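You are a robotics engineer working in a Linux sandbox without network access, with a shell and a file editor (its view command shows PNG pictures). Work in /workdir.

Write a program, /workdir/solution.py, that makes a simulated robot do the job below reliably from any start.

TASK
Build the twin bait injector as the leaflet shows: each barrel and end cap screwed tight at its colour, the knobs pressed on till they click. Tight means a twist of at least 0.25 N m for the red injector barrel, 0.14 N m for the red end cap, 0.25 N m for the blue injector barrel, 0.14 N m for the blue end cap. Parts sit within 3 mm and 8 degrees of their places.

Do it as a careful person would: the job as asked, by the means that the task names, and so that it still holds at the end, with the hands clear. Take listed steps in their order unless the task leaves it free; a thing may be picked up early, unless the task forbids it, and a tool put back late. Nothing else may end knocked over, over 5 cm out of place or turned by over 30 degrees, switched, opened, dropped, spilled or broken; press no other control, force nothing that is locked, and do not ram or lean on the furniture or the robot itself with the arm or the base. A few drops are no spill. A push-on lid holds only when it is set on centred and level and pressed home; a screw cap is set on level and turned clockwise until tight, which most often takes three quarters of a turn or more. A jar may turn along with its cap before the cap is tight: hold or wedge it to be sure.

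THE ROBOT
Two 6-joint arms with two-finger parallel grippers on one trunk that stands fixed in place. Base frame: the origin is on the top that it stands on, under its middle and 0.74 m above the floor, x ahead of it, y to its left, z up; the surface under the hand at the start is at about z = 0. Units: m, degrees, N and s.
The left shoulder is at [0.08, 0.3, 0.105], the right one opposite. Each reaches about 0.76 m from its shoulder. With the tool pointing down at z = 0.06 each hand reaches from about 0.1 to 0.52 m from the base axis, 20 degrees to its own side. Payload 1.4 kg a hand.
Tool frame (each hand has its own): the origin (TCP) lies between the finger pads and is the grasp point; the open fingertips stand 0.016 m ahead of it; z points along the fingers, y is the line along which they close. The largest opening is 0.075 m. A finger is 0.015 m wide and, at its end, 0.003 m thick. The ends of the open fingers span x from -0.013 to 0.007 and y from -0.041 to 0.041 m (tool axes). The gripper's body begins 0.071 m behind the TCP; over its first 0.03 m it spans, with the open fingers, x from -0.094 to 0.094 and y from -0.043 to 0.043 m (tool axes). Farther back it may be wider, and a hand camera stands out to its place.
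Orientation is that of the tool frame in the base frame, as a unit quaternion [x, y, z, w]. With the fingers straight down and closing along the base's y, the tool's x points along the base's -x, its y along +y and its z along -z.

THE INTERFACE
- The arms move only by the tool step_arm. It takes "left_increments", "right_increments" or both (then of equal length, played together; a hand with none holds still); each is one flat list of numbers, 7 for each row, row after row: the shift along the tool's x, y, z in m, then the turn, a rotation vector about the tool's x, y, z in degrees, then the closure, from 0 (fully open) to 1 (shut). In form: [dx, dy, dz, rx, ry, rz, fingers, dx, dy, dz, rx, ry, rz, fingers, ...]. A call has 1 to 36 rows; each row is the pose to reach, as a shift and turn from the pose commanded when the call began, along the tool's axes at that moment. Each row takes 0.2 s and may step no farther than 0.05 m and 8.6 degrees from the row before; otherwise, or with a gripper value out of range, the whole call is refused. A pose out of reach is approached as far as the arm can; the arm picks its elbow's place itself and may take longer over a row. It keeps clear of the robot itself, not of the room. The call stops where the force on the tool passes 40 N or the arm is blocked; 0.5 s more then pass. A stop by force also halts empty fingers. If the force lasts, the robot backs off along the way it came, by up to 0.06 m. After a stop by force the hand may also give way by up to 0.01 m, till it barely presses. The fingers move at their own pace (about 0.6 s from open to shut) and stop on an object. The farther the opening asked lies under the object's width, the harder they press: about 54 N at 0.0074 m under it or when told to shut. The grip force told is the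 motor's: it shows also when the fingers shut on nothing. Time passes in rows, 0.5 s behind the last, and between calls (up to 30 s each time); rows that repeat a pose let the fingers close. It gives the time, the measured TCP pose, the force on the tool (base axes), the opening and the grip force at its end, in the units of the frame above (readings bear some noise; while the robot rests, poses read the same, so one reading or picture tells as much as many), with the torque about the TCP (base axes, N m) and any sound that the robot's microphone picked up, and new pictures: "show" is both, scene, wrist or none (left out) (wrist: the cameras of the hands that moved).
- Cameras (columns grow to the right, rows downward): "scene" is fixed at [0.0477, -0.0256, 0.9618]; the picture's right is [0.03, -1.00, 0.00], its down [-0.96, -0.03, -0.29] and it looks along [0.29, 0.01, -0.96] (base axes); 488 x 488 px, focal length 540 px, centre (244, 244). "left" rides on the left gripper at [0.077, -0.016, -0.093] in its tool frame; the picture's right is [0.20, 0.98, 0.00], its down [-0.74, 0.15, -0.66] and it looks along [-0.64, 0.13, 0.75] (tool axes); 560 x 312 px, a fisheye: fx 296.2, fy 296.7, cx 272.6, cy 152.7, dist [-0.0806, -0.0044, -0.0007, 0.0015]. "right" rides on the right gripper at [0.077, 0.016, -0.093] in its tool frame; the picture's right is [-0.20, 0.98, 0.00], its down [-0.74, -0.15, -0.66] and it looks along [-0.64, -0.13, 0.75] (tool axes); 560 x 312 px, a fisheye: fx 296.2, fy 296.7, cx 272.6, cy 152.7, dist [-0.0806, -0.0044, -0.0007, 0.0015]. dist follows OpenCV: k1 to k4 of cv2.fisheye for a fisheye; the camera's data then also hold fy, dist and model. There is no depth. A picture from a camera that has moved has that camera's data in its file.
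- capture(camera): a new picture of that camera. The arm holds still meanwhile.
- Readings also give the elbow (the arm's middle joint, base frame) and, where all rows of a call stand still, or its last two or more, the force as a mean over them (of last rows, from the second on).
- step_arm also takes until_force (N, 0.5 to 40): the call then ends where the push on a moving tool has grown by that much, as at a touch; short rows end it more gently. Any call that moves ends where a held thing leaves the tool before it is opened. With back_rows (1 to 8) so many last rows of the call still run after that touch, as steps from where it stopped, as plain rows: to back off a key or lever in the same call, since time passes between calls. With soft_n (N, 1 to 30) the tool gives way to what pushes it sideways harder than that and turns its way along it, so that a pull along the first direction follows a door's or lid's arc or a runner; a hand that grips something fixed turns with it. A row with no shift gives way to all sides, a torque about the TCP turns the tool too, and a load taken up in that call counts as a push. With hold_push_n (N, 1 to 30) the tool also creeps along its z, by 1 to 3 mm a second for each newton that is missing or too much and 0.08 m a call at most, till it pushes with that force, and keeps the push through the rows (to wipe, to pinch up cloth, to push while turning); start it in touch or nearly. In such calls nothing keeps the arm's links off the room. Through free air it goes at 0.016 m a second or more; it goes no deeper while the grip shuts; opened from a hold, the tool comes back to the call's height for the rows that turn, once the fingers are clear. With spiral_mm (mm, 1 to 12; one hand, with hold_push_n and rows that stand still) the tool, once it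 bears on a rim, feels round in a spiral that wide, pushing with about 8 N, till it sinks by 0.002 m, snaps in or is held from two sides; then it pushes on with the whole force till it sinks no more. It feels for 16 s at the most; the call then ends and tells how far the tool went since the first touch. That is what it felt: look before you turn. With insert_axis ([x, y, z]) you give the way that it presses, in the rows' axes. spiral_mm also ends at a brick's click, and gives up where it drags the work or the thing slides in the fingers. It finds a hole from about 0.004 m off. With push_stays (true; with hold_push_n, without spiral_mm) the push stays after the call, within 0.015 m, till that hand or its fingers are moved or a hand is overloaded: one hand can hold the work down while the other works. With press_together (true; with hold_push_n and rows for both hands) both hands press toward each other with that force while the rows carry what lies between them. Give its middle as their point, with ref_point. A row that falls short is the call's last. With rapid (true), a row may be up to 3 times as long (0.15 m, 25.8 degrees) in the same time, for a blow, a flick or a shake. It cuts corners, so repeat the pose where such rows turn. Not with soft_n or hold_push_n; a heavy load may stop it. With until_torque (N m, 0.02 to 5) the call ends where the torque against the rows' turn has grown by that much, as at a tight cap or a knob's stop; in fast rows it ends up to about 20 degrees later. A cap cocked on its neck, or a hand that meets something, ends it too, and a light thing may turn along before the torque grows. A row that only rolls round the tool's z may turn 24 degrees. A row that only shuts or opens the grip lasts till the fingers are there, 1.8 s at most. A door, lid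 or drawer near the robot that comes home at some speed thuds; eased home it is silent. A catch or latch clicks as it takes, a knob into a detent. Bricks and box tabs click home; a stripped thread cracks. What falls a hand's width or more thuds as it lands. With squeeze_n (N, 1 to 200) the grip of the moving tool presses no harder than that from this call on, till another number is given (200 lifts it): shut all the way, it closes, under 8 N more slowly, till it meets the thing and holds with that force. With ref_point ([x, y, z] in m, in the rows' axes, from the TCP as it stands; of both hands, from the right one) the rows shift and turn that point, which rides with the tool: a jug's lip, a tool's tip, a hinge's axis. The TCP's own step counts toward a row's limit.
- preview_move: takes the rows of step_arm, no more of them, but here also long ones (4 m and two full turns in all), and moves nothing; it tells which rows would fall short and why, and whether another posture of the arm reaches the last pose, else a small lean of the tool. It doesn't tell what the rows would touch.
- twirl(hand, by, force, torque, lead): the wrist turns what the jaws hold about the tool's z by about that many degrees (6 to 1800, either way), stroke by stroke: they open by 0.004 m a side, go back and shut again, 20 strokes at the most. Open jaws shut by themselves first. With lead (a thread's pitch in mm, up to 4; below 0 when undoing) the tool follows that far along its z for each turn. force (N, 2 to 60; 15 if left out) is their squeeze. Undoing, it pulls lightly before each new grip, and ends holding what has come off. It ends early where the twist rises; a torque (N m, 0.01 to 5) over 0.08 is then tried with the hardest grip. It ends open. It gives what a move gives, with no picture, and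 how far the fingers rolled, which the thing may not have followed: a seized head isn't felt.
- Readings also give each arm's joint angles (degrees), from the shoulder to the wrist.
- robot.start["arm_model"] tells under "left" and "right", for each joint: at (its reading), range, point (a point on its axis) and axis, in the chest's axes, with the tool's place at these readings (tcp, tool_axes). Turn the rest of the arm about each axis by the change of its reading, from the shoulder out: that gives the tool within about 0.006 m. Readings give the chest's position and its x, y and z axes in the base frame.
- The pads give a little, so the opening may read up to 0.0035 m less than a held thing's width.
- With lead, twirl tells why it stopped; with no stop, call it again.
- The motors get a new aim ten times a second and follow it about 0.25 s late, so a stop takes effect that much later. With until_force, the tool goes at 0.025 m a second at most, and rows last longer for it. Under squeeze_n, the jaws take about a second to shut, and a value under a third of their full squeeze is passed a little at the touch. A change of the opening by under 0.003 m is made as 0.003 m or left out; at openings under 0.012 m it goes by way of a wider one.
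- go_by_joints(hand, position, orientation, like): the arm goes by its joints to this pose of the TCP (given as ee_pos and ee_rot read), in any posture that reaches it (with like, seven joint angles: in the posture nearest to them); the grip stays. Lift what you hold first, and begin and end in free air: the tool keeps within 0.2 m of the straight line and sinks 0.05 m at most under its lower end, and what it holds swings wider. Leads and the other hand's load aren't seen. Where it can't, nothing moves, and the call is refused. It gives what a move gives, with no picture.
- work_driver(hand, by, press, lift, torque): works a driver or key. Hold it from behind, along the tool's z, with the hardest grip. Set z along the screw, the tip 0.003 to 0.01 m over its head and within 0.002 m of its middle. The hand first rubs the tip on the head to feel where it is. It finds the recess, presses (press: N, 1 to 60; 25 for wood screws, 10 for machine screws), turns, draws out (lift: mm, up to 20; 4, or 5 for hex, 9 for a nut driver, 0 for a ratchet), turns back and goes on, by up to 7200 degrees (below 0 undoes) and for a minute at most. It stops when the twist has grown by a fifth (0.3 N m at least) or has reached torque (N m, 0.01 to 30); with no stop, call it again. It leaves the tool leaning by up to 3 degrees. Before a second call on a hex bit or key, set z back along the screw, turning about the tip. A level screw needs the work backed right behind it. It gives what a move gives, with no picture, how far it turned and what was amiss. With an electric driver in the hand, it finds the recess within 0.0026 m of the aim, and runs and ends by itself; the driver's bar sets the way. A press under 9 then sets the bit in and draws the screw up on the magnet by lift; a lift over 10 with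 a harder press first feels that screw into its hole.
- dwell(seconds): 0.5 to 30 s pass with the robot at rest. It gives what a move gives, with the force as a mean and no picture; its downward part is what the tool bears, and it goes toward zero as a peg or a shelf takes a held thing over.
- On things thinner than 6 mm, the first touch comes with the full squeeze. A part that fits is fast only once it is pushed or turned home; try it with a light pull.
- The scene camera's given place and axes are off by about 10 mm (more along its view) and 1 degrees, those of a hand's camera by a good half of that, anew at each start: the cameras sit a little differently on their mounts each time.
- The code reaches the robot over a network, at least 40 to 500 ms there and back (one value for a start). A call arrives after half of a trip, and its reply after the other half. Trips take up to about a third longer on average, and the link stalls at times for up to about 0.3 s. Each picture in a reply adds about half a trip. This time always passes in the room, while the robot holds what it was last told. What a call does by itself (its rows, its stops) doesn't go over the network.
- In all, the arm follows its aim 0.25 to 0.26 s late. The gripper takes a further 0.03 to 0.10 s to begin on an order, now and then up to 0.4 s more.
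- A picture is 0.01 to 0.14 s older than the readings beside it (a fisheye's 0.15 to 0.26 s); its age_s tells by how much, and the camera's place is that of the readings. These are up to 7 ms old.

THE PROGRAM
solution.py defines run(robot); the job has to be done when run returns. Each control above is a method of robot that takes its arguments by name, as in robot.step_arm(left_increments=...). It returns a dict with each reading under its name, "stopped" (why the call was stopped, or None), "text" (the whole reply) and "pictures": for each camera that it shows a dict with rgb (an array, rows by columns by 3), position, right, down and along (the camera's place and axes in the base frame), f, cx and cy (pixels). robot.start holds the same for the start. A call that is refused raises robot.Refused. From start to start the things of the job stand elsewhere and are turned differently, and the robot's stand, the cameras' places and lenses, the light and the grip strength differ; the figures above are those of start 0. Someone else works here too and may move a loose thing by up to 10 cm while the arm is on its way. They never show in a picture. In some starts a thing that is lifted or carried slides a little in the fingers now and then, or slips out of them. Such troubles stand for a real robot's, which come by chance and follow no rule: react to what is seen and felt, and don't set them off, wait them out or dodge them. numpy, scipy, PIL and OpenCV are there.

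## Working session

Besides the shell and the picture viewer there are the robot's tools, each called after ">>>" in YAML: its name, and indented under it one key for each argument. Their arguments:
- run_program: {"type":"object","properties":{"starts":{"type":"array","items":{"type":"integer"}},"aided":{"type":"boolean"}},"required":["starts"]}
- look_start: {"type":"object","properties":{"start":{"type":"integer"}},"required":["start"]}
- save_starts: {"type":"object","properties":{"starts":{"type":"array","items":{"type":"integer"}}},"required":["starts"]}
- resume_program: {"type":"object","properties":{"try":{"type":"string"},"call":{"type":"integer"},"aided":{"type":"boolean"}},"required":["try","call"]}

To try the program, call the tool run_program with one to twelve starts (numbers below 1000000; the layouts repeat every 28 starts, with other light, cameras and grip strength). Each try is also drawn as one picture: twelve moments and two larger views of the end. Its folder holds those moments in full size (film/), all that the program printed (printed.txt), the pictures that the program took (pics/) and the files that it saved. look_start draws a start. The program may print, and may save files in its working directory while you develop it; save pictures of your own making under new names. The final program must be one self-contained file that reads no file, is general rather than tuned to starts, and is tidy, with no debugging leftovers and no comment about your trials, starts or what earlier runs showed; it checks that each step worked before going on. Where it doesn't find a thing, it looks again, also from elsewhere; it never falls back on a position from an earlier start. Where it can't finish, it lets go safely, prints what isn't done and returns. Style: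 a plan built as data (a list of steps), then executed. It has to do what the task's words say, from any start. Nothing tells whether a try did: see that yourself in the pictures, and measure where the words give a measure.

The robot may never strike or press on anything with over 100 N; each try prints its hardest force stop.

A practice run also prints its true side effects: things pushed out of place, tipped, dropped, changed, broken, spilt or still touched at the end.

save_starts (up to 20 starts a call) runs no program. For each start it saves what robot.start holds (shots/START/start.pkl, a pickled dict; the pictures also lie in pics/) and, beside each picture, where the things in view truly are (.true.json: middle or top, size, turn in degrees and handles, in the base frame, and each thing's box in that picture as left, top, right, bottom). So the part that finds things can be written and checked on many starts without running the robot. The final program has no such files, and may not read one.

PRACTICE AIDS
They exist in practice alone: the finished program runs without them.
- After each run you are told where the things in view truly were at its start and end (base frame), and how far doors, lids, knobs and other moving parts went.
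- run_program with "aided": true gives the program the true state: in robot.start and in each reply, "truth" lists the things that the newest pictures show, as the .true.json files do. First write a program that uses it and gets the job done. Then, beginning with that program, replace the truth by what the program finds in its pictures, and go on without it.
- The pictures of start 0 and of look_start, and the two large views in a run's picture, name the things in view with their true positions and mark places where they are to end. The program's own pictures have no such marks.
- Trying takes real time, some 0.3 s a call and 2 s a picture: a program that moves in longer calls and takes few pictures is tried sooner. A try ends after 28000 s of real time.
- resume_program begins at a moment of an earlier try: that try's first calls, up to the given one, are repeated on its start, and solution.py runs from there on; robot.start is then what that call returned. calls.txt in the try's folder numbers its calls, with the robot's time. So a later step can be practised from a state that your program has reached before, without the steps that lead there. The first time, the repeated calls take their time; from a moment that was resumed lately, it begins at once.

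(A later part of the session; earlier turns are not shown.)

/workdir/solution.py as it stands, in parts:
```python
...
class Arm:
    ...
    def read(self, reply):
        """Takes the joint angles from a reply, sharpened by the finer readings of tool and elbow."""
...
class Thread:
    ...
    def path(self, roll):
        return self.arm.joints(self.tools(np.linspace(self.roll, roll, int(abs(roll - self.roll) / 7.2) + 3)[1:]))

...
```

>>> run_program:
  starts: [192,193,194,196,197,198,199,200,201,202,203,204]

```text
start 192: the program ran to its end; ended at 2220 s after 983 calls; force stops 0; side effects: none; picture: runs/086_start192/film.png
truly, at the start (base frame, m): blending block middle [0.288, 0.044, 0.024], turned -152.0 degrees; nozzle insert middle [0.24, 0.371, 0.01], turned -84.0 degrees; seal ring middle [0.274, 0.301, 0.023], turned -90.0 degrees; plunger rod middle [0.397, 0.225, 0.067], turned -90.0 degrees; barrel brace middle [0.217, 0.264, 0.024], turned -90.0 degrees; nozzle insert middle [0.31, -0.145, 0.01], turned 46.0 degrees; seal ring middle [0.236, -0.294, 0.023], turned -86.0 degrees; plunger rod middle [0.354, -0.21, 0.067], turned -86.0 degrees; link bar middle [0.177, -0.259, 0.024], turned -86.0 degrees; red injector barrel middle [0.397, 0.301, 0.055], turned -90.0 degrees; red end cap middle [0.313, 0.367, 0.008], turned 126.0 degrees; push knob middle [0.342, 0.266, 0.023], turned 98.0 degrees; blue injector barrel middle [0.38, -0.304, 0.031], turned -167.0 degrees; blue end cap middle [0.312, -0.34, 0.015], turned -160.0 degrees; push knob middle [0.249, -0.124, 0.012], turned 174.0 degrees; injector parts board middle [0.309, 0.263, 0.012], turned -90.0 degrees
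truly, at the end (base frame, m): blending block middle [0.214, 0.025, 0.024], turned -90.0 degrees; seal ring middle [0.214, 0.058, 0.036], turned -112.0 degrees; plunger rod middle [0.214, 0.059, 0.112], turned -140.0 degrees; barrel brace middle [0.215, 0.025, 0.084], turned -90.0 degrees; seal ring middle [0.215, -0.009, 0.036], turned -85.0 degrees; plunger rod middle [0.215, -0.009, 0.112], turned -45.0 degrees; link bar middle [0.214, 0.024, 0.153], turned -90.0 degrees; red injector barrel middle [0.214, 0.059, 0.08], turned -88.0 degrees; red end cap middle [0.214, 0.059, 0.121], turned 3.0 degrees; push knob middle [0.214, 0.058, 0.168], turned 94.0 degrees; blue injector barrel middle [0.215, -0.009, 0.08], turned 158.0 degrees; blue end cap middle [0.215, -0.009, 0.121], turned -9.0 degrees; push knob middle [0.215, -0.009, 0.168], turned -34.0 degrees; blue t-shirt middle [0.304, 0.537, 0.03], its own corners (two of the hem, then the upper outer ends) [[0.338, 0.65, 0.003], [0.246, 0.542, 0.002], [0.261, 0.528, 0.014], [0.379, 0.576, 0.001]], the middle of its top edge [0.275, 0.474, 0.005], 19% lying open; injector parts board middle [0.309, 0.263, 0.012], turned -90.0 degrees; injector parts board middle [0.268, -0.254, 0.012], turned -86.0 degrees
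fit insert at blue: the insert at blue is not where it was
The injector is built.

start 193: the program ran to its end; ended at 2675 s after 1126 calls; force stops 0; side effects: none; picture: runs/086_start193/film.png
truly, at the start (base frame, m): blending block middle [0.301, 0.021, 0.024], turned 134.0 degrees; nozzle insert middle [0.196, 0.18, 0.01], turned -154.0 degrees; seal ring middle [0.271, 0.318, 0.023], turned -90.0 degrees; plunger rod middle [0.394, 0.242, 0.067], turned -90.0 degrees; barrel brace middle [0.214, 0.28, 0.024], turned -90.0 degrees; nozzle insert middle [0.201, -0.178, 0.008], turned -157.0 degrees; seal ring middle [0.259, -0.291, 0.023], turned -67.0 degrees; plunger rod middle [0.343, -0.173, 0.067], turned -67.0 degrees; link bar middle [0.191, -0.278, 0.024], turned -67.0 degrees; red injector barrel middle [0.44, 0.37, 0.019], turned 36.0 degrees; red end cap middle [0.337, 0.255, 0.02], turned -92.0 degrees; push knob middle [0.327, 0.171, 0.011], turned 88.0 degrees; blue injector barrel middle [0.442, -0.194, 0.019], turned 9.0 degrees; blue end cap middle [0.28, -0.345, 0.008], turned -172.0 degrees; push knob middle [0.271, -0.133, 0.012], turned -41.0 degrees; injector parts board middle [0.306, 0.28, 0.012], turned -90.0 degrees
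truly, at the end (base frame, m): blending block middle [0.212, 0.02, 0.024], turned 102.0 degrees; seal ring middle [0.219, -0.013, 0.036], turned -147.0 degrees; plunger rod middle [0.219, -0.013, 0.112], turned -142.0 degrees; barrel brace middle [0.212, 0.02, 0.084], turned -78.0 degrees; seal ring middle [0.204, 0.053, 0.036], turned -51.0 degrees; plunger rod middle [0.205, 0.053, 0.112], turned -27.0 degrees; link bar middle [0.211, 0.02, 0.153], turned 103.0 degrees; red injector barrel middle [0.219, -0.013, 0.08], turned 170.0 degrees; red end cap middle [0.219, -0.013, 0.121], turned -138.0 degrees; push knob middle [0.219, -0.013, 0.168], turned 44.0 degrees; blue injector barrel middle [0.204, 0.053, 0.08], turned -165.0 degrees; blue end cap middle [0.204, 0.053, 0.121], turned -41.0 degrees; push knob middle [0.205, 0.053, 0.168], turned -107.0 degrees; blue t-shirt middle [0.304, 0.537, 0.03], its own corners (two of the hem, then the upper outer ends) [[0.338, 0.65, 0.003], [0.246, 0.542, 0.002], [0.261, 0.528, 0.014], [0.379, 0.576, 0.001]], the middle of its top edge [0.275, 0.474, 0.005], 19% lying open; injector parts board middle [0.306, 0.28, 0.012], turned -90.0 degrees; injector parts board middle [0.276, -0.242, 0.012], turned -67.0 degrees
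fit red barrel: the left arm fell short
fit blue barrel: stopped in row 8 (right hand): the held thing left the tool; the commanded pose is now the measured one
The injector is built.

start 194: the program ran to its end; ended at 2480 s after 1079 calls; force stops 0; side effects: none; picture: runs/086_start194/film.png
truly, at the start (base frame, m): blending block middle [0.364, 0.013, 0.024], turned -27.0 degrees; nozzle insert middle [0.374, 0.428, 0.01], turned -118.0 degrees; seal ring middle [0.32, 0.378, 0.023], turned -91.0 degrees; plunger rod middle [0.441, 0.299, 0.067], turned -91.0 degrees; barrel brace middle [0.262, 0.341, 0.024], turned -91.0 degrees; nozzle insert middle [0.317, -0.29, 0.01], turned 145.0 degrees; seal ring middle [0.321, -0.228, 0.023], turned -90.0 degrees; plunger rod middle [0.444, -0.152, 0.067], turned -90.0 degrees; link bar middle [0.264, -0.19, 0.024], turned -90.0 degrees; red injector barrel middle [0.471, 0.412, 0.03], turned 102.0 degrees; red end cap middle [0.381, 0.377, 0.02], turned -91.0 degrees; push knob middle [0.313, 0.232, 0.011], turned 92.0 degrees; blue injector barrel middle [0.397, -0.284, 0.019], turned -178.0 degrees; blue end cap middle [0.382, -0.228, 0.02], turned -90.0 degrees; push knob middle [0.379, -0.116, 0.023], turned 2.0 degrees; injector parts board middle [0.354, 0.339, 0.012], turned -91.0 degrees
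truly, at the end (base frame, m): blending block middle [0.214, 0.021, 0.024], turned -93.0 degrees; seal ring middle [0.215, 0.055, 0.036], turned -169.0 degrees; plunger rod middle [0.215, 0.055, 0.112], turned -154.0 degrees; barrel brace middle [0.214, 0.021, 0.084], turned 88.0 degrees; seal ring middle [0.213, -0.013, 0.036], turned -58.0 degrees; plunger rod middle [0.212, -0.013, 0.112], turned -48.0 degrees; link bar middle [0.213, 0.021, 0.153], turned -93.0 degrees; red injector barrel middle [0.215, 0.055, 0.08], turned 109.0 degrees; red end cap middle [0.215, 0.055, 0.121], turned 115.0 degrees; push knob middle [0.215, 0.055, 0.168], turned -135.0 degrees; blue injector barrel middle [0.212, -0.013, 0.08], turned 75.0 degrees; blue end cap middle [0.212, -0.013, 0.121], turned -40.0 degrees; push knob middle [0.212, -0.013, 0.168], turned 26.0 degrees; injector parts board middle [0.354, 0.339, 0.012], turned -91.0 degrees; blue t-shirt middle [0.354, 0.587, 0.03], its own corners (two of the hem, then the upper outer ends) [[0.388, 0.7, 0.003], [0.296, 0.592, 0.002], [0.311, 0.578, 0.014], [0.429, 0.626, 0.001]], the middle of its top edge [0.325, 0.524, 0.005], 19% lying open; injector parts board middle [0.356, -0.19, 0.012], turned -90.0 degrees
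fit insert at red: the insert at red was not gripped
fit red barrel: the left arm fell short
fit red cap: the red cap is not where it was
The injector is built.

start 196: the program ran to its end; ended at 2813 s after 1246 calls; force stops 0; side effects: none; picture: runs/086_start196/film.png
truly, at the start (base frame, m): blending block middle [0.305, 0.053, 0.024], turned -131.0 degrees; nozzle insert middle [0.479, 0.18, 0.01], turned 84.0 degrees; seal ring middle [0.325, 0.31, 0.023], turned -92.0 degrees; plunger rod middle [0.444, 0.229, 0.067], turned -92.0 degrees; barrel brace middle [0.266, 0.274, 0.024], turned -92.0 degrees; nozzle insert middle [0.373, -0.343, 0.01], turned -113.0 degrees; seal ring middle [0.321, -0.278, 0.023], turned -90.0 degrees; plunger rod middle [0.444, -0.202, 0.067], turned -90.0 degrees; link bar middle [0.264, -0.24, 0.024], turned -90.0 degrees; red injector barrel middle [0.562, 0.199, 0.019], turned -35.0 degrees; red end cap middle [0.373, 0.24, 0.02], turned -90.0 degrees; push knob middle [0.405, 0.179, 0.012], turned 174.0 degrees; blue injector barrel middle [0.444, -0.278, 0.055], turned -90.0 degrees; blue end cap middle [0.382, -0.278, 0.02], turned -90.0 degrees; push knob middle [0.31, -0.14, 0.011], turned -26.0 degrees; injector parts board middle [0.358, 0.271, 0.012], turned -92.0 degrees
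truly, at the end (base frame, m): blending block middle [0.214, -0.007, 0.024], turned -91.0 degrees; seal ring middle [0.213, 0.027, 0.036], turned -152.0 degrees; plunger rod middle [0.214, 0.027, 0.112], turned -142.0 degrees; barrel brace middle [0.214, -0.007, 0.084], turned -90.0 degrees; link bar middle [0.213, -0.008, 0.153], turned -91.0 degrees; red injector barrel middle [0.214, 0.027, 0.08], turned 37.0 degrees; red end cap middle [0.214, 0.027, 0.121], turned -138.0 degrees; push knob middle [0.214, 0.027, 0.168], turned 121.0 degrees; blue injector barrel middle [0.213, -0.041, 0.08], turned -10.0 degrees; blue end cap middle [0.213, -0.041, 0.121], turned -33.0 degrees; push knob middle [0.213, -0.041, 0.168], turned -41.0 degrees; blue t-shirt middle [0.354, 0.537, 0.03], its own corners (two of the hem, then the upper outer ends) [[0.388, 0.65, 0.003], [0.296, 0.542, 0.002], [0.311, 0.528, 0.014], [0.429, 0.576, 0.001]], the middle of its top edge [0.325, 0.474, 0.005], 19% lying open; injector parts board middle [0.358, 0.271, 0.012], turned -92.0 degrees; injector parts board middle [0.356, -0.24, 0.012], turned -90.0 degrees; leaflet middle [0.622, -0.101, 0.133], turned -90.0 degrees
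The injector is built.

start 197: the program ran to its end; ended at 2446 s after 995 calls; force stops 0; side effects: none; picture: runs/086_start197/film.png
truly, at the start (base frame, m): blending block middle [0.33, 0.043, 0.024], turned -82.0 degrees; nozzle insert middle [0.24, 0.418, 0.01], turned 76.0 degrees; seal ring middle [0.321, 0.368, 0.023], turned -90.0 degrees; plunger rod middle [0.444, 0.292, 0.067], turned -90.0 degrees; barrel brace middle [0.264, 0.33, 0.024], turned -90.0 degrees; nozzle insert middle [0.234, -0.094, 0.01], turned 145.0 degrees; seal ring middle [0.301, -0.236, 0.023], turned -92.0 degrees; plunger rod middle [0.427, -0.165, 0.067], turned -92.0 degrees; link bar middle [0.246, -0.195, 0.024], turned -92.0 degrees; red injector barrel middle [0.528, 0.374, 0.019], turned -13.0 degrees; red end cap middle [0.374, 0.411, 0.018], turned 81.0 degrees; push knob middle [0.428, 0.23, 0.011], turned 169.0 degrees; blue injector barrel middle [0.42, -0.34, 0.019], turned -103.0 degrees; blue end cap middle [0.362, -0.238, 0.02], turned -92.0 degrees; push knob middle [0.351, -0.148, 0.023], turned 4.0 degrees; injector parts board middle [0.356, 0.33, 0.012], turned -90.0 degrees
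truly, at the end (base frame, m): blending block middle [0.221, 0.011, 0.024], turned -90.0 degrees; seal ring middle [0.222, 0.046, 0.036], turned -149.0 degrees; plunger rod middle [0.221, 0.046, 0.112], turned -147.0 degrees; barrel brace middle [0.222, 0.012, 0.084], turned 90.0 degrees; seal ring middle [0.221, -0.023, 0.036], turned -64.0 degrees; plunger rod middle [0.221, -0.023, 0.112], turned -52.0 degrees; link bar middle [0.221, 0.011, 0.153], turned -90.0 degrees; red injector barrel middle [0.221, 0.045, 0.08], turned 171.0 degrees; red end cap middle [0.221, 0.045, 0.121], turned -81.0 degrees; push knob middle [0.221, 0.046, 0.168], turned -178.0 degrees; blue injector barrel middle [0.221, -0.023, 0.08], turned -54.0 degrees; blue end cap middle [0.221, -0.023, 0.121], turned -33.0 degrees; push knob middle [0.221, -0.023, 0.168], turned 85.0 degrees; injector parts board middle [0.356, 0.33, 0.012], turned -90.0 degrees; blue t-shirt middle [0.354, 0.587, 0.03], its own corners (two of the hem, then the upper outer ends) [[0.388, 0.7, 0.003], [0.296, 0.592, 0.002], [0.311, 0.578, 0.014], [0.428, 0.626, 0.001]], the middle of its top edge [0.325, 0.524, 0.005], 19% lying open; injector parts board middle [0.338, -0.199, 0.012], turned -92.0 degrees
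fit red barrel: the left arm fell short
The injector is built.

start 198: the program ran to its end; ended at 2278 s after 939 calls; force stops 0; side effects: none; picture: runs/086_start198/film.png
truly, at the start (base frame, m): blending block middle [0.319, -0.122, 0.024], turned 10.0 degrees; nozzle insert middle [0.358, 0.115, 0.022], turned -108.0 degrees; seal ring middle [0.279, 0.164, 0.023], turned -90.0 degrees; plunger rod middle [0.402, 0.088, 0.067], turned -90.0 degrees; barrel brace middle [0.222, 0.126, 0.024], turned -90.0 degrees; nozzle insert middle [0.419, -0.281, 0.01], turned 161.0 degrees; seal ring middle [0.238, -0.423, 0.023], turned -84.0 degrees; plunger rod middle [0.352, -0.334, 0.067], turned -84.0 degrees; link bar middle [0.178, -0.392, 0.024], turned -84.0 degrees; red injector barrel middle [0.402, 0.164, 0.055], turned -90.0 degrees; red end cap middle [0.34, 0.164, 0.02], turned -90.0 degrees; push knob middle [0.356, 0.04, 0.012], turned 179.0 degrees; blue injector barrel middle [0.361, -0.409, 0.055], turned -84.0 degrees; blue end cap middle [0.273, -0.482, 0.008], turned 45.0 degrees; push knob middle [0.307, -0.377, 0.023], turned -165.0 degrees; blue t-shirt middle [0.304, 0.387, 0.03], its own corners (two of the hem, then the upper outer ends) [[0.338, 0.5, 0.003], [0.246, 0.392, 0.002], [0.261, 0.378, 0.014], [0.379, 0.426, 0.001]], the middle of its top edge [0.275, 0.324, 0.005], 19% lying open
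truly, at the end (base frame, m): blending block middle [0.215, -0.053, 0.024], turned -92.0 degrees; seal ring middle [0.215, -0.019, 0.036], turned -122.0 degrees; plunger rod middle [0.216, -0.019, 0.112], turned -123.0 degrees; barrel brace middle [0.215, -0.053, 0.084], turned -92.0 degrees; link bar middle [0.215, -0.053, 0.153], turned 89.0 degrees; red injector barrel middle [0.216, -0.019, 0.08], turned -59.0 degrees; red end cap middle [0.216, -0.019, 0.121], turned -125.0 degrees; push knob middle [0.216, -0.019, 0.168], turned -46.0 degrees; blue injector barrel middle [0.214, -0.087, 0.08], turned -59.0 degrees; blue end cap middle [0.214, -0.087, 0.121], turned 167.0 degrees; push knob middle [0.214, -0.087, 0.168], turned -164.0 degrees; blue t-shirt middle [0.304, 0.387, 0.03], its own corners (two of the hem, then the upper outer ends) [[0.338, 0.5, 0.003], [0.246, 0.392, 0.002], [0.261, 0.378, 0.014], [0.379, 0.426, 0.001]], the middle of its top edge [0.275, 0.324, 0.005], 19% lying open; injector parts board middle [0.269, -0.381, 0.012], turned -84.0 degrees; leaflet middle [0.547, -0.197, 0.133], turned -84.0 degrees; injector parts board middle [0.315, 0.126, 0.012], turned -90.0 degrees
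The injector is built.

start 199: the program ran to its end; ended at 2667 s after 1137 calls; force stops 0; side effects: none; picture: runs/086_start199/film.png
truly, at the start (base frame, m): blending block middle [0.407, 0.041, 0.024], turned -171.0 degrees; nozzle insert middle [0.25, 0.194, 0.01], turned -20.0 degrees; seal ring middle [0.267, 0.366, 0.023], turned -118.0 degrees; plunger rod middle [0.341, 0.241, 0.067], turned -118.0 degrees; barrel brace middle [0.199, 0.358, 0.024], turned -118.0 degrees; nozzle insert middle [0.516, -0.22, 0.01], turned 118.0 degrees; seal ring middle [0.321, -0.269, 0.023], turned -77.0 degrees; plunger rod middle [0.424, -0.168, 0.067], turned -77.0 degrees; link bar middle [0.257, -0.244, 0.024], turned -77.0 degrees; red injector barrel middle [0.498, 0.235, 0.019], turned 149.0 degrees; red end cap middle [0.321, 0.337, 0.02], turned -118.0 degrees; push knob middle [0.249, 0.312, 0.023], turned 124.0 degrees; blue injector barrel middle [0.436, -0.328, 0.019], turned -100.0 degrees; blue end cap middle [0.38, -0.256, 0.02], turned -77.0 degrees; push knob middle [0.345, -0.212, 0.023], turned -110.0 degrees; injector parts board middle [0.347, -0.224, 0.012], turned -77.0 degrees
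truly, at the end (base frame, m): blending block middle [0.196, 0.002, 0.024], turned -90.0 degrees; seal ring middle [0.195, 0.036, 0.036], turned 170.0 degrees; plunger rod middle [0.196, 0.036, 0.112], turned -162.0 degrees; barrel brace middle [0.196, 0.002, 0.084], turned 90.0 degrees; link bar middle [0.195, 0.001, 0.153], turned -90.0 degrees; red injector barrel middle [0.196, 0.036, 0.08], turned -164.0 degrees; red end cap middle [0.196, 0.036, 0.121], turned 169.0 degrees; push knob middle [0.196, 0.036, 0.168], turned 14.0 degrees; blue injector barrel middle [0.196, -0.032, 0.08], turned 153.0 degrees; blue end cap middle [0.196, -0.032, 0.121], turned -24.0 degrees; push knob middle [0.196, -0.032, 0.168], turned -62.0 degrees; blue t-shirt middle [0.354, 0.587, 0.03], its own corners (two of the hem, then the upper outer ends) [[0.388, 0.7, 0.003], [0.296, 0.592, 0.002], [0.311, 0.579, 0.014], [0.429, 0.626, 0.001]], the middle of its top edge [0.325, 0.524, 0.005], 19% lying open; injector parts board middle [0.279, 0.314, 0.012], turned -118.0 degrees; injector parts board middle [0.346, -0.225, 0.012], turned -77.0 degrees; leaflet middle [0.618, 0.064, 0.133], turned -92.0 degrees
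fit insert at blue: the insert at blue was not gripped
The injector is built.

start 200: the program ran to its end; ended at 2243 s after 992 calls; force stops 0; side effects: none; picture: runs/086_start200/film.png
truly, at the start (base frame, m): blending block middle [0.336, -0.161, 0.024], turned -97.0 degrees; nozzle insert middle [0.352, 0.136, 0.022], turned -166.0 degrees; seal ring middle [0.311, 0.165, 0.023], turned -91.0 degrees; plunger rod middle [0.432, 0.087, 0.067], turned -91.0 degrees; barrel brace middle [0.253, 0.129, 0.024], turned -91.0 degrees; nozzle insert middle [0.321, -0.286, 0.01], turned -151.0 degrees; seal ring middle [0.339, -0.463, 0.023], turned -80.0 degrees; plunger rod middle [0.447, -0.367, 0.067], turned -80.0 degrees; link bar middle [0.276, -0.436, 0.024], turned -80.0 degrees; red injector barrel middle [0.424, 0.254, 0.019], turned 49.0 degrees; red end cap middle [0.322, 0.226, 0.008], turned -58.0 degrees; push knob middle [0.4, 0.14, 0.023], turned -169.0 degrees; blue injector barrel middle [0.46, -0.442, 0.055], turned -80.0 degrees; blue end cap middle [0.399, -0.452, 0.02], turned -80.0 degrees; push knob middle [0.369, -0.393, 0.023], turned 55.0 degrees; blue t-shirt middle [0.354, 0.387, 0.03], its own corners (two of the hem, then the upper outer ends) [[0.388, 0.5, 0.003], [0.296, 0.392, 0.002], [0.311, 0.378, 0.014], [0.429, 0.426, 0.001]], the middle of its top edge [0.325, 0.324, 0.005], 19% lying open
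truly, at the end (base frame, m): blending block middle [0.205, -0.039, 0.024], turned -91.0 degrees; seal ring middle [0.206, -0.005, 0.036], turned -85.0 degrees; plunger rod middle [0.206, -0.005, 0.112], turned -119.0 degrees; barrel brace middle [0.205, -0.039, 0.084], turned -91.0 degrees; seal ring middle [0.204, -0.073, 0.036], turned -2.0 degrees; plunger rod middle [0.204, -0.073, 0.112], turned -20.0 degrees; link bar middle [0.205, -0.04, 0.153], turned 89.0 degrees; red injector barrel middle [0.206, -0.005, 0.08], turned 107.0 degrees; red end cap middle [0.206, -0.005, 0.121], turned 168.0 degrees; push knob middle [0.206, -0.005, 0.168], turned 165.0 degrees; blue injector barrel middle [0.204, -0.073, 0.08], turned 130.0 degrees; blue end cap middle [0.204, -0.073, 0.121], turned -3.0 degrees; push knob middle [0.204, -0.073, 0.168], turned 84.0 degrees; blue t-shirt middle [0.354, 0.387, 0.03], its own corners (two of the hem, then the upper outer ends) [[0.388, 0.5, 0.003], [0.296, 0.392, 0.002], [0.311, 0.378, 0.014], [0.429, 0.426, 0.001]], the middle of its top edge [0.325, 0.324, 0.005], 19% lying open; injector parts board middle [0.367, -0.419, 0.012], turned -80.0 degrees; lure parts board middle [0.35, 0.67, 0.014], turned -90.0 degrees
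The injector is built.

start 201: the program ran to its end; ended at 2216 s after 969 calls; force stops 0; side effects: none; picture: runs/086_start201/film.png
truly, at the start (base frame, m): blending block middle [0.39, 0.124, 0.024], turned -84.0 degrees; nozzle insert middle [0.401, 0.348, 0.021], turned 122.0 degrees; seal ring middle [0.303, 0.361, 0.023], turned -87.0 degrees; plunger rod middle [0.429, 0.291, 0.067], turned -87.0 degrees; barrel brace middle [0.248, 0.321, 0.024], turned -87.0 degrees; nozzle insert middle [0.348, -0.183, 0.022], turned 177.0 degrees; seal ring middle [0.281, -0.194, 0.023], turned -97.0 degrees; plunger rod middle [0.412, -0.133, 0.067], turned -97.0 degrees; link bar middle [0.229, -0.149, 0.024], turned -97.0 degrees; red injector barrel middle [0.411, 0.43, 0.023], turned 42.0 degrees; red end cap middle [0.364, 0.364, 0.02], turned -87.0 degrees; push knob middle [0.293, 0.19, 0.012], turned 122.0 degrees; blue injector barrel middle [0.403, -0.208, 0.055], turned -97.0 degrees; blue end cap middle [0.347, -0.264, 0.008], turned -11.0 degrees; push knob middle [0.347, -0.044, 0.011], turned -76.0 degrees; injector parts board middle [0.34, 0.325, 0.012], turned -87.0 degrees
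truly, at the end (base frame, m): blending block middle [0.202, 0.038, 0.024], turned -91.0 degrees; barrel brace middle [0.202, 0.039, 0.084], turned 89.0 degrees; link bar middle [0.202, 0.038, 0.153], turned -91.0 degrees; red injector barrel middle [0.203, 0.072, 0.08], turned 35.0 degrees; red end cap middle [0.203, 0.072, 0.121], turned -151.0 degrees; injector parts board middle [0.34, 0.325, 0.012], turned -87.0 degrees; blue t-shirt middle [0.354, 0.587, 0.03], its own corners (two of the hem, then the upper outer ends) [[0.388, 0.7, 0.003], [0.296, 0.592, 0.002], [0.311, 0.578, 0.014], [0.429, 0.626, 0.001]], the middle of its top edge [0.325, 0.524, 0.005], 19% lying open; injector parts board middle [0.32, -0.16, 0.012], turned -97.0 degrees; leaflet middle [0.592, 0.146, 0.133], turned -91.0 degrees
The injector is built.

start 202: the program ran to its end; ended at 2884 s after 1111 calls; force stops 0; side effects: none; picture: runs/086_start202/film.png
truly, at the start (base frame, m): blending block middle [0.405, 0.052, 0.024], turned 142.0 degrees; nozzle insert middle [0.334, 0.314, 0.022], turned 174.0 degrees; seal ring middle [0.321, 0.366, 0.023], turned -85.0 degrees; plunger rod middle [0.45, 0.3, 0.067], turned -85.0 degrees; barrel brace middle [0.267, 0.323, 0.024], turned -85.0 degrees; nozzle insert middle [0.227, -0.094, 0.01], turned 87.0 degrees; seal ring middle [0.28, -0.267, 0.023], turned -86.0 degrees; plunger rod middle [0.397, -0.183, 0.067], turned -86.0 degrees; link bar middle [0.22, -0.233, 0.024], turned -86.0 degrees; red injector barrel middle [0.501, 0.499, 0.019], turned -101.0 degrees; red end cap middle [0.382, 0.37, 0.02], turned -85.0 degrees; push knob middle [0.385, 0.211, 0.011], turned -96.0 degrees;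 blue injector barrel middle [0.412, -0.293, 0.031], turned 165.0 degrees; blue end cap middle [0.341, -0.263, 0.02], turned -86.0 degrees; push knob middle [0.423, -0.086, 0.011], turned 34.0 degrees; injector parts board middle [0.359, 0.331, 0.012], turned -85.0 degrees
truly, at the end (base frame, m): blending block middle [0.206, -0.002, 0.024], turned 91.0 degrees; plunger rod middle [0.206, -0.036, 0.112], turned -152.0 degrees; barrel brace middle [0.206, -0.002, 0.084], turned -89.0 degrees; seal ring middle [0.205, 0.031, 0.036], turned -73.0 degrees; plunger rod middle [0.206, 0.031, 0.112], turned 10.0 degrees; link bar middle [0.206, -0.002, 0.153], turned -89.0 degrees; red injector barrel middle [0.207, -0.036, 0.08], turned 41.0 degrees; red end cap middle [0.207, -0.036, 0.121], turned -165.0 degrees; push knob middle [0.206, -0.036, 0.168], turned 1.0 degrees; blue injector barrel middle [0.206, 0.032, 0.08], turned -80.0 degrees; blue end cap middle [0.206, 0.032, 0.121], turned -34.0 degrees; push knob middle [0.206, 0.031, 0.168], turned 68.0 degrees; injector parts board middle [0.359, 0.33, 0.012], turned -85.0 degrees; blue t-shirt middle [0.354, 0.587, 0.03], its own corners (two of the hem, then the upper outer ends) [[0.388, 0.7, 0.003], [0.296, 0.592, 0.002], [0.311, 0.578, 0.014], [0.429, 0.626, 0.001]], the middle of its top edge [0.325, 0.524, 0.005], 19% lying open; injector parts board middle [0.312, -0.227, 0.012], turned -86.0 degrees; leaflet middle [0.623, 0.102, 0.133], turned -89.0 degrees
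fit rod at blue: stopped in row 11 (right hand): the held thing left the tool; the commanded pose is now the measured one
The injector is built.

start 203: the program ran to its end; ended at 2308 s after 952 calls; force stops 0; side effects: none; picture: runs/086_start203/film.png
truly, at the start (base frame, m): blending block middle [0.375, -0.001, 0.024], turned -172.0 degrees; nozzle insert middle [0.334, 0.216, 0.022], turned 136.0 degrees; seal ring middle [0.332, 0.263, 0.023], turned -93.0 degrees; plunger rod middle [0.451, 0.181, 0.067], turned -93.0 degrees; barrel brace middle [0.273, 0.229, 0.024], turned -93.0 degrees; nozzle insert middle [0.334, -0.392, 0.01], turned -157.0 degrees; seal ring middle [0.278, -0.303, 0.023], turned -94.0 degrees; plunger rod middle [0.406, -0.235, 0.067], turned -94.0 degrees; link bar middle [0.224, -0.261, 0.024], turned -94.0 degrees; red injector barrel middle [0.455, 0.327, 0.023], turned 29.0 degrees; red end cap middle [0.32, 0.322, 0.008], turned -18.0 degrees; push knob middle [0.393, 0.148, 0.023], turned -105.0 degrees; blue injector barrel middle [0.401, -0.311, 0.055], turned -94.0 degrees; blue end cap middle [0.339, -0.307, 0.02], turned -94.0 degrees; push knob middle [0.313, -0.174, 0.012], turned 16.0 degrees; injector parts board middle [0.365, 0.223, 0.012], turned -93.0 degrees
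truly, at the end (base frame, m): blending block middle [0.218, 0.004, 0.024], turned -90.0 degrees; seal ring middle [0.218, 0.037, 0.036], turned -145.0 degrees; plunger rod middle [0.218, 0.038, 0.112], turned -137.0 degrees; barrel brace middle [0.218, 0.004, 0.084], turned -90.0 degrees; seal ring middle [0.217, -0.03, 0.036], turned -107.0 degrees; plunger rod middle [0.217, -0.03, 0.112], turned -44.0 degrees; link bar middle [0.217, 0.003, 0.153], turned -91.0 degrees; red injector barrel middle [0.218, 0.038, 0.08], turned 155.0 degrees; red end cap middle [0.218, 0.038, 0.121], turned -152.0 degrees; push knob middle [0.218, 0.037, 0.168], turned -136.0 degrees; blue injector barrel middle [0.217, -0.03, 0.08], turned -89.0 degrees; blue end cap middle [0.217, -0.03, 0.121], turned -19.0 degrees; push knob middle [0.217, -0.03, 0.168], turned 46.0 degrees; blue t-shirt middle [0.354, 0.487, 0.03], its own corners (two of the hem, then the upper outer ends) [[0.388, 0.6, 0.003], [0.296, 0.492, 0.002], [0.311, 0.478, 0.014], [0.429, 0.526, 0.001]], the middle of its top edge [0.325, 0.424, 0.005], 19% lying open; injector parts board middle [0.315, -0.267, 0.012], turned -94.0 degrees; injector parts board middle [0.365, 0.223, 0.012], turned -93.0 degrees
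The injector is built.

start 204: the program ran to its end; ended at 2126 s after 874 calls; force stops 0; side effects: none; picture: runs/086_start204/film.png
truly, at the start (base frame, m): blending block middle [0.368, 0.07, 0.024], turned -19.0 degrees; nozzle insert middle [0.342, 0.268, 0.022], turned -40.0 degrees; seal ring middle [0.318, 0.352, 0.023], turned -92.0 degrees; plunger rod middle [0.438, 0.272, 0.067], turned -92.0 degrees; barrel brace middle [0.259, 0.316, 0.024], turned -92.0 degrees; nozzle insert middle [0.35, -0.07, 0.01], turned 152.0 degrees; seal ring middle [0.321, -0.228, 0.023], turned -90.0 degrees; plunger rod middle [0.444, -0.152, 0.067], turned -90.0 degrees; link bar middle [0.264, -0.19, 0.024], turned -90.0 degrees; red injector barrel middle [0.441, 0.348, 0.055], turned -92.0 degrees; red end cap middle [0.379, 0.35, 0.02], turned -92.0 degrees; push knob middle [0.34, 0.226, 0.011], turned -155.0 degrees; blue injector barrel middle [0.397, -0.297, 0.019], turned -125.0 degrees; blue end cap middle [0.382, -0.228, 0.02], turned -90.0 degrees; push knob middle [0.375, -0.089, 0.011], turned 89.0 degrees; injector parts board middle [0.351, 0.313, 0.012], turned -92.0 degrees
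truly, at the end (base frame, m): blending block middle [0.218, 0.024, 0.024], turned -91.0 degrees; seal ring middle [0.218, 0.059, 0.036], turned -167.0 degrees; plunger rod middle [0.218, 0.059, 0.112], turned -148.0 degrees; barrel brace middle [0.218, 0.025, 0.084], turned 90.0 degrees; seal ring middle [0.217, -0.01, 0.036], turned -85.0 degrees; plunger rod middle [0.217, -0.01, 0.112], turned -47.0 degrees; link bar middle [0.217, 0.024, 0.153], turned -91.0 degrees; red injector barrel middle [0.218, 0.058, 0.08], turned -163.0 degrees; red end cap middle [0.218, 0.058, 0.121], turned -159.0 degrees; push knob middle [0.218, 0.059, 0.168], turned -124.0 degrees; blue injector barrel middle [0.217, -0.01, 0.08], turned 84.0 degrees; blue end cap middle [0.217, -0.01, 0.121], turned -32.0 degrees; push knob middle [0.217, -0.01, 0.168], turned 76.0 degrees; injector parts board middle [0.351, 0.313, 0.012], turned -92.0 degrees; blue t-shirt middle [0.354, 0.587, 0.03], its own corners (two of the hem, then the upper outer ends) [[0.388, 0.7, 0.003], [0.296, 0.592, 0.002], [0.311, 0.578, 0.014], [0.429, 0.626, 0.001]], the middle of its top edge [0.325, 0.524, 0.005], 19% lying open; injector parts board middle [0.356, -0.19, 0.012], turned -90.0 degrees
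The injector is built.
```

```bash
cd /workdir; cmp solution.py dev/solution_085.py && cmp solution.py runs/086_start201/solution.py && echo same; tail -2 runs/086_start201/calls.txt; cat > dev/x10.py <<'E'
def run(robot):
    r = robot.capture(camera='scene')
    for t in r.get('truth') or []:
        print(t['name'], t.get('centre'), t.get('tilt'))
E
cp dev/x10.py solution.py
```

```text
same
968 2212.4 s step_arm
969 2216.3 s step_arm
```

>>> resume_program:
  try: "086_start201"
  call: 969
  aided: true

```text
start 201: the program ran to its end; ended at 2216 s after 1 calls; force stops 0; side effects: none; picture: runs/087_start201/film.png
truly, at the start (base frame, m): blending block middle [0.39, 0.124, 0.024], turned -84.0 degrees; nozzle insert middle [0.401, 0.348, 0.021], turned 122.0 degrees; seal ring middle [0.303, 0.361, 0.023], turned -87.0 degrees; plunger rod middle [0.429, 0.291, 0.067], turned -87.0 degrees; barrel brace middle [0.248, 0.321, 0.024], turned -87.0 degrees; nozzle insert middle [0.348, -0.183, 0.022], turned 177.0 degrees; seal ring middle [0.281, -0.194, 0.023], turned -97.0 degrees; plunger rod middle [0.412, -0.133, 0.067], turned -97.0 degrees; link bar middle [0.229, -0.149, 0.024], turned -97.0 degrees; red injector barrel middle [0.411, 0.43, 0.023], turned 42.0 degrees; red end cap middle [0.364, 0.364, 0.02], turned -87.0 degrees; push knob middle [0.293, 0.19, 0.012], turned 122.0 degrees; blue injector barrel middle [0.403, -0.208, 0.055], turned -97.0 degrees; blue end cap middle [0.347, -0.264, 0.008], turned -11.0 degrees; push knob middle [0.347, -0.044, 0.011], turned -76.0 degrees; injector parts board middle [0.34, 0.325, 0.012], turned -87.0 degrees
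truly, at the end (base frame, m): blending block middle [0.202, 0.038, 0.024], turned -91.0 degrees; nozzle insert middle [0.203, 0.073, 0.048], turned -60.0 degrees; seal ring middle [0.203, 0.072, 0.036], turned -165.0 degrees; plunger rod middle [0.203, 0.072, 0.112], turned -143.0 degrees; barrel brace middle [0.202, 0.039, 0.084], turned 89.0 degrees; link bar middle [0.202, 0.038, 0.153], turned -91.0 degrees; red injector barrel middle [0.203, 0.072, 0.08], turned 35.0 degrees; red end cap middle [0.203, 0.072, 0.121], turned -151.0 degrees; push knob middle [0.203, 0.072, 0.168], turned 15.0 degrees; injector parts board middle [0.34, 0.325, 0.012], turned -87.0 degrees; blue t-shirt middle [0.354, 0.587, 0.03], its own corners (two of the hem, then the upper outer ends) [[0.388, 0.7, 0.003], [0.296, 0.592, 0.002], [0.311, 0.578, 0.014], [0.429, 0.626, 0.001]], the middle of its top edge [0.325, 0.524, 0.005], 19% lying open; injector parts board middle [0.32, -0.16, 0.012], turned -97.0 degrees; leaflet middle [0.592, 0.146, 0.133], turned -91.0 degrees
blending block [0.202, 0.038, 0.024] 0
nozzle insert [0.203, 0.073, 0.048] 0
seal ring [0.203, 0.072, 0.036] 0
plunger rod [0.203, 0.072, 0.112] 0
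barrel brace [0.202, 0.039, 0.084] 0
nozzle insert [0.202, 0.004, 0.048] 0
seal ring [0.201, 0.004, 0.036] 0
plunger rod [0.202, 0.005, 0.112] 0
link bar [0.202, 0.038, 0.153] 0
red injector barrel [0.203, 0.072, 0.08] 0
red end cap [0.203, 0.072, 0.121] 0
push knob [0.203, 0.072, 0.168] 0
blue injector barrel [0.202, 0.004, 0.08] 0
blue end cap [0.202, 0.004, 0.121] 0
push knob [0.202, 0.005, 0.168] 0
injector parts board [0.34, 0.325, 0.012] 0
```

```bash
cd /workdir; cp dev/solution_085.py solution.py; cmp solution.py runs/086_start204/solution.py && echo "solution.py restored"; python3 - <<'E'
import cv2,glob,numpy as np,os
ims=[]
for d in sorted(glob.glob('runs/086_*')):
    fs=sorted(glob.glob(d+'/pics/*.png'),key=lambda f:int(os.path.basename(f).split('_')[0]))
    f=fs[-2]
    im=cv2.resize(cv2.imread(f),None,fx=.75,fy=.75,interpolation=cv2.INTER_AREA); cv2.putText(im,d[-3:],(5,22),0,.7,(0,255,255),2); ims.append(im)
cv2.imwrite('v/a.png',np.vstack([np.hstack(ims[i:i+3]) for i in range(0,12,3)]))
E
```

```text
solution.py restored
```

View /workdir/v/a.png

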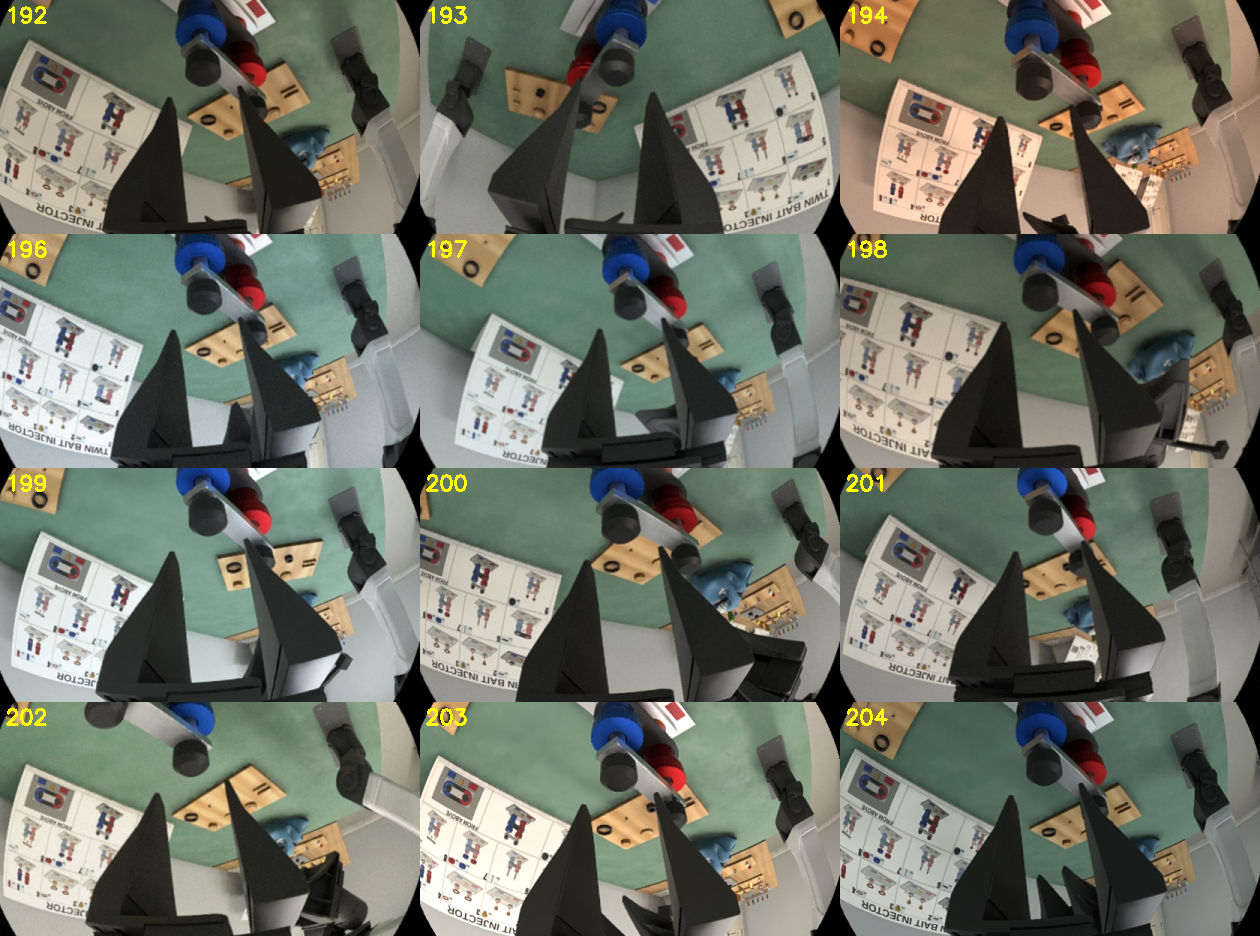

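```bash
cd /workdir && cmp solution.py runs/086_start204/solution.py && echo "identical to the tested file" && python3 -c "import ast;ast.parse(open('solution.py').read());print('parses')" && wc -l solution.py && grep -nE "open\(|pickle|np\.load|imread|imwrite|truth|\.save\(" solution.py | head; for d in runs/086_start*; do echo "== $d"; tail -n 2 $d/printed.txt; done
```

```text
identical to the tested file
parses
2803 solution.py
== runs/086_start192
fit insert at blue: the insert at blue is not where it was
The injector is built.
== runs/086_start193
fit blue barrel: stopped in row 8 (right hand): the held thing left the tool; the commanded pose is now the measured one
The injector is built.
== runs/086_start194
fit red cap: the red cap is not where it was
The injector is built.
== runs/086_start196
The injector is built.
== runs/086_start197
fit red barrel: the left arm fell short
The injector is built.
== runs/086_start198
The injector is built.
== runs/086_start199
fit insert at blue: the insert at blue was not gripped
The injector is built.
== runs/086_start200
The injector is built.
== runs/086_start201
The injector is built.
== runs/086_start202
fit rod at blue: stopped in row 11 (right hand): the held thing left the tool; the commanded pose is now the measured one
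The injector is built.
== runs/086_start203
The injector is built.
== runs/086_start204
The injector is built.
```

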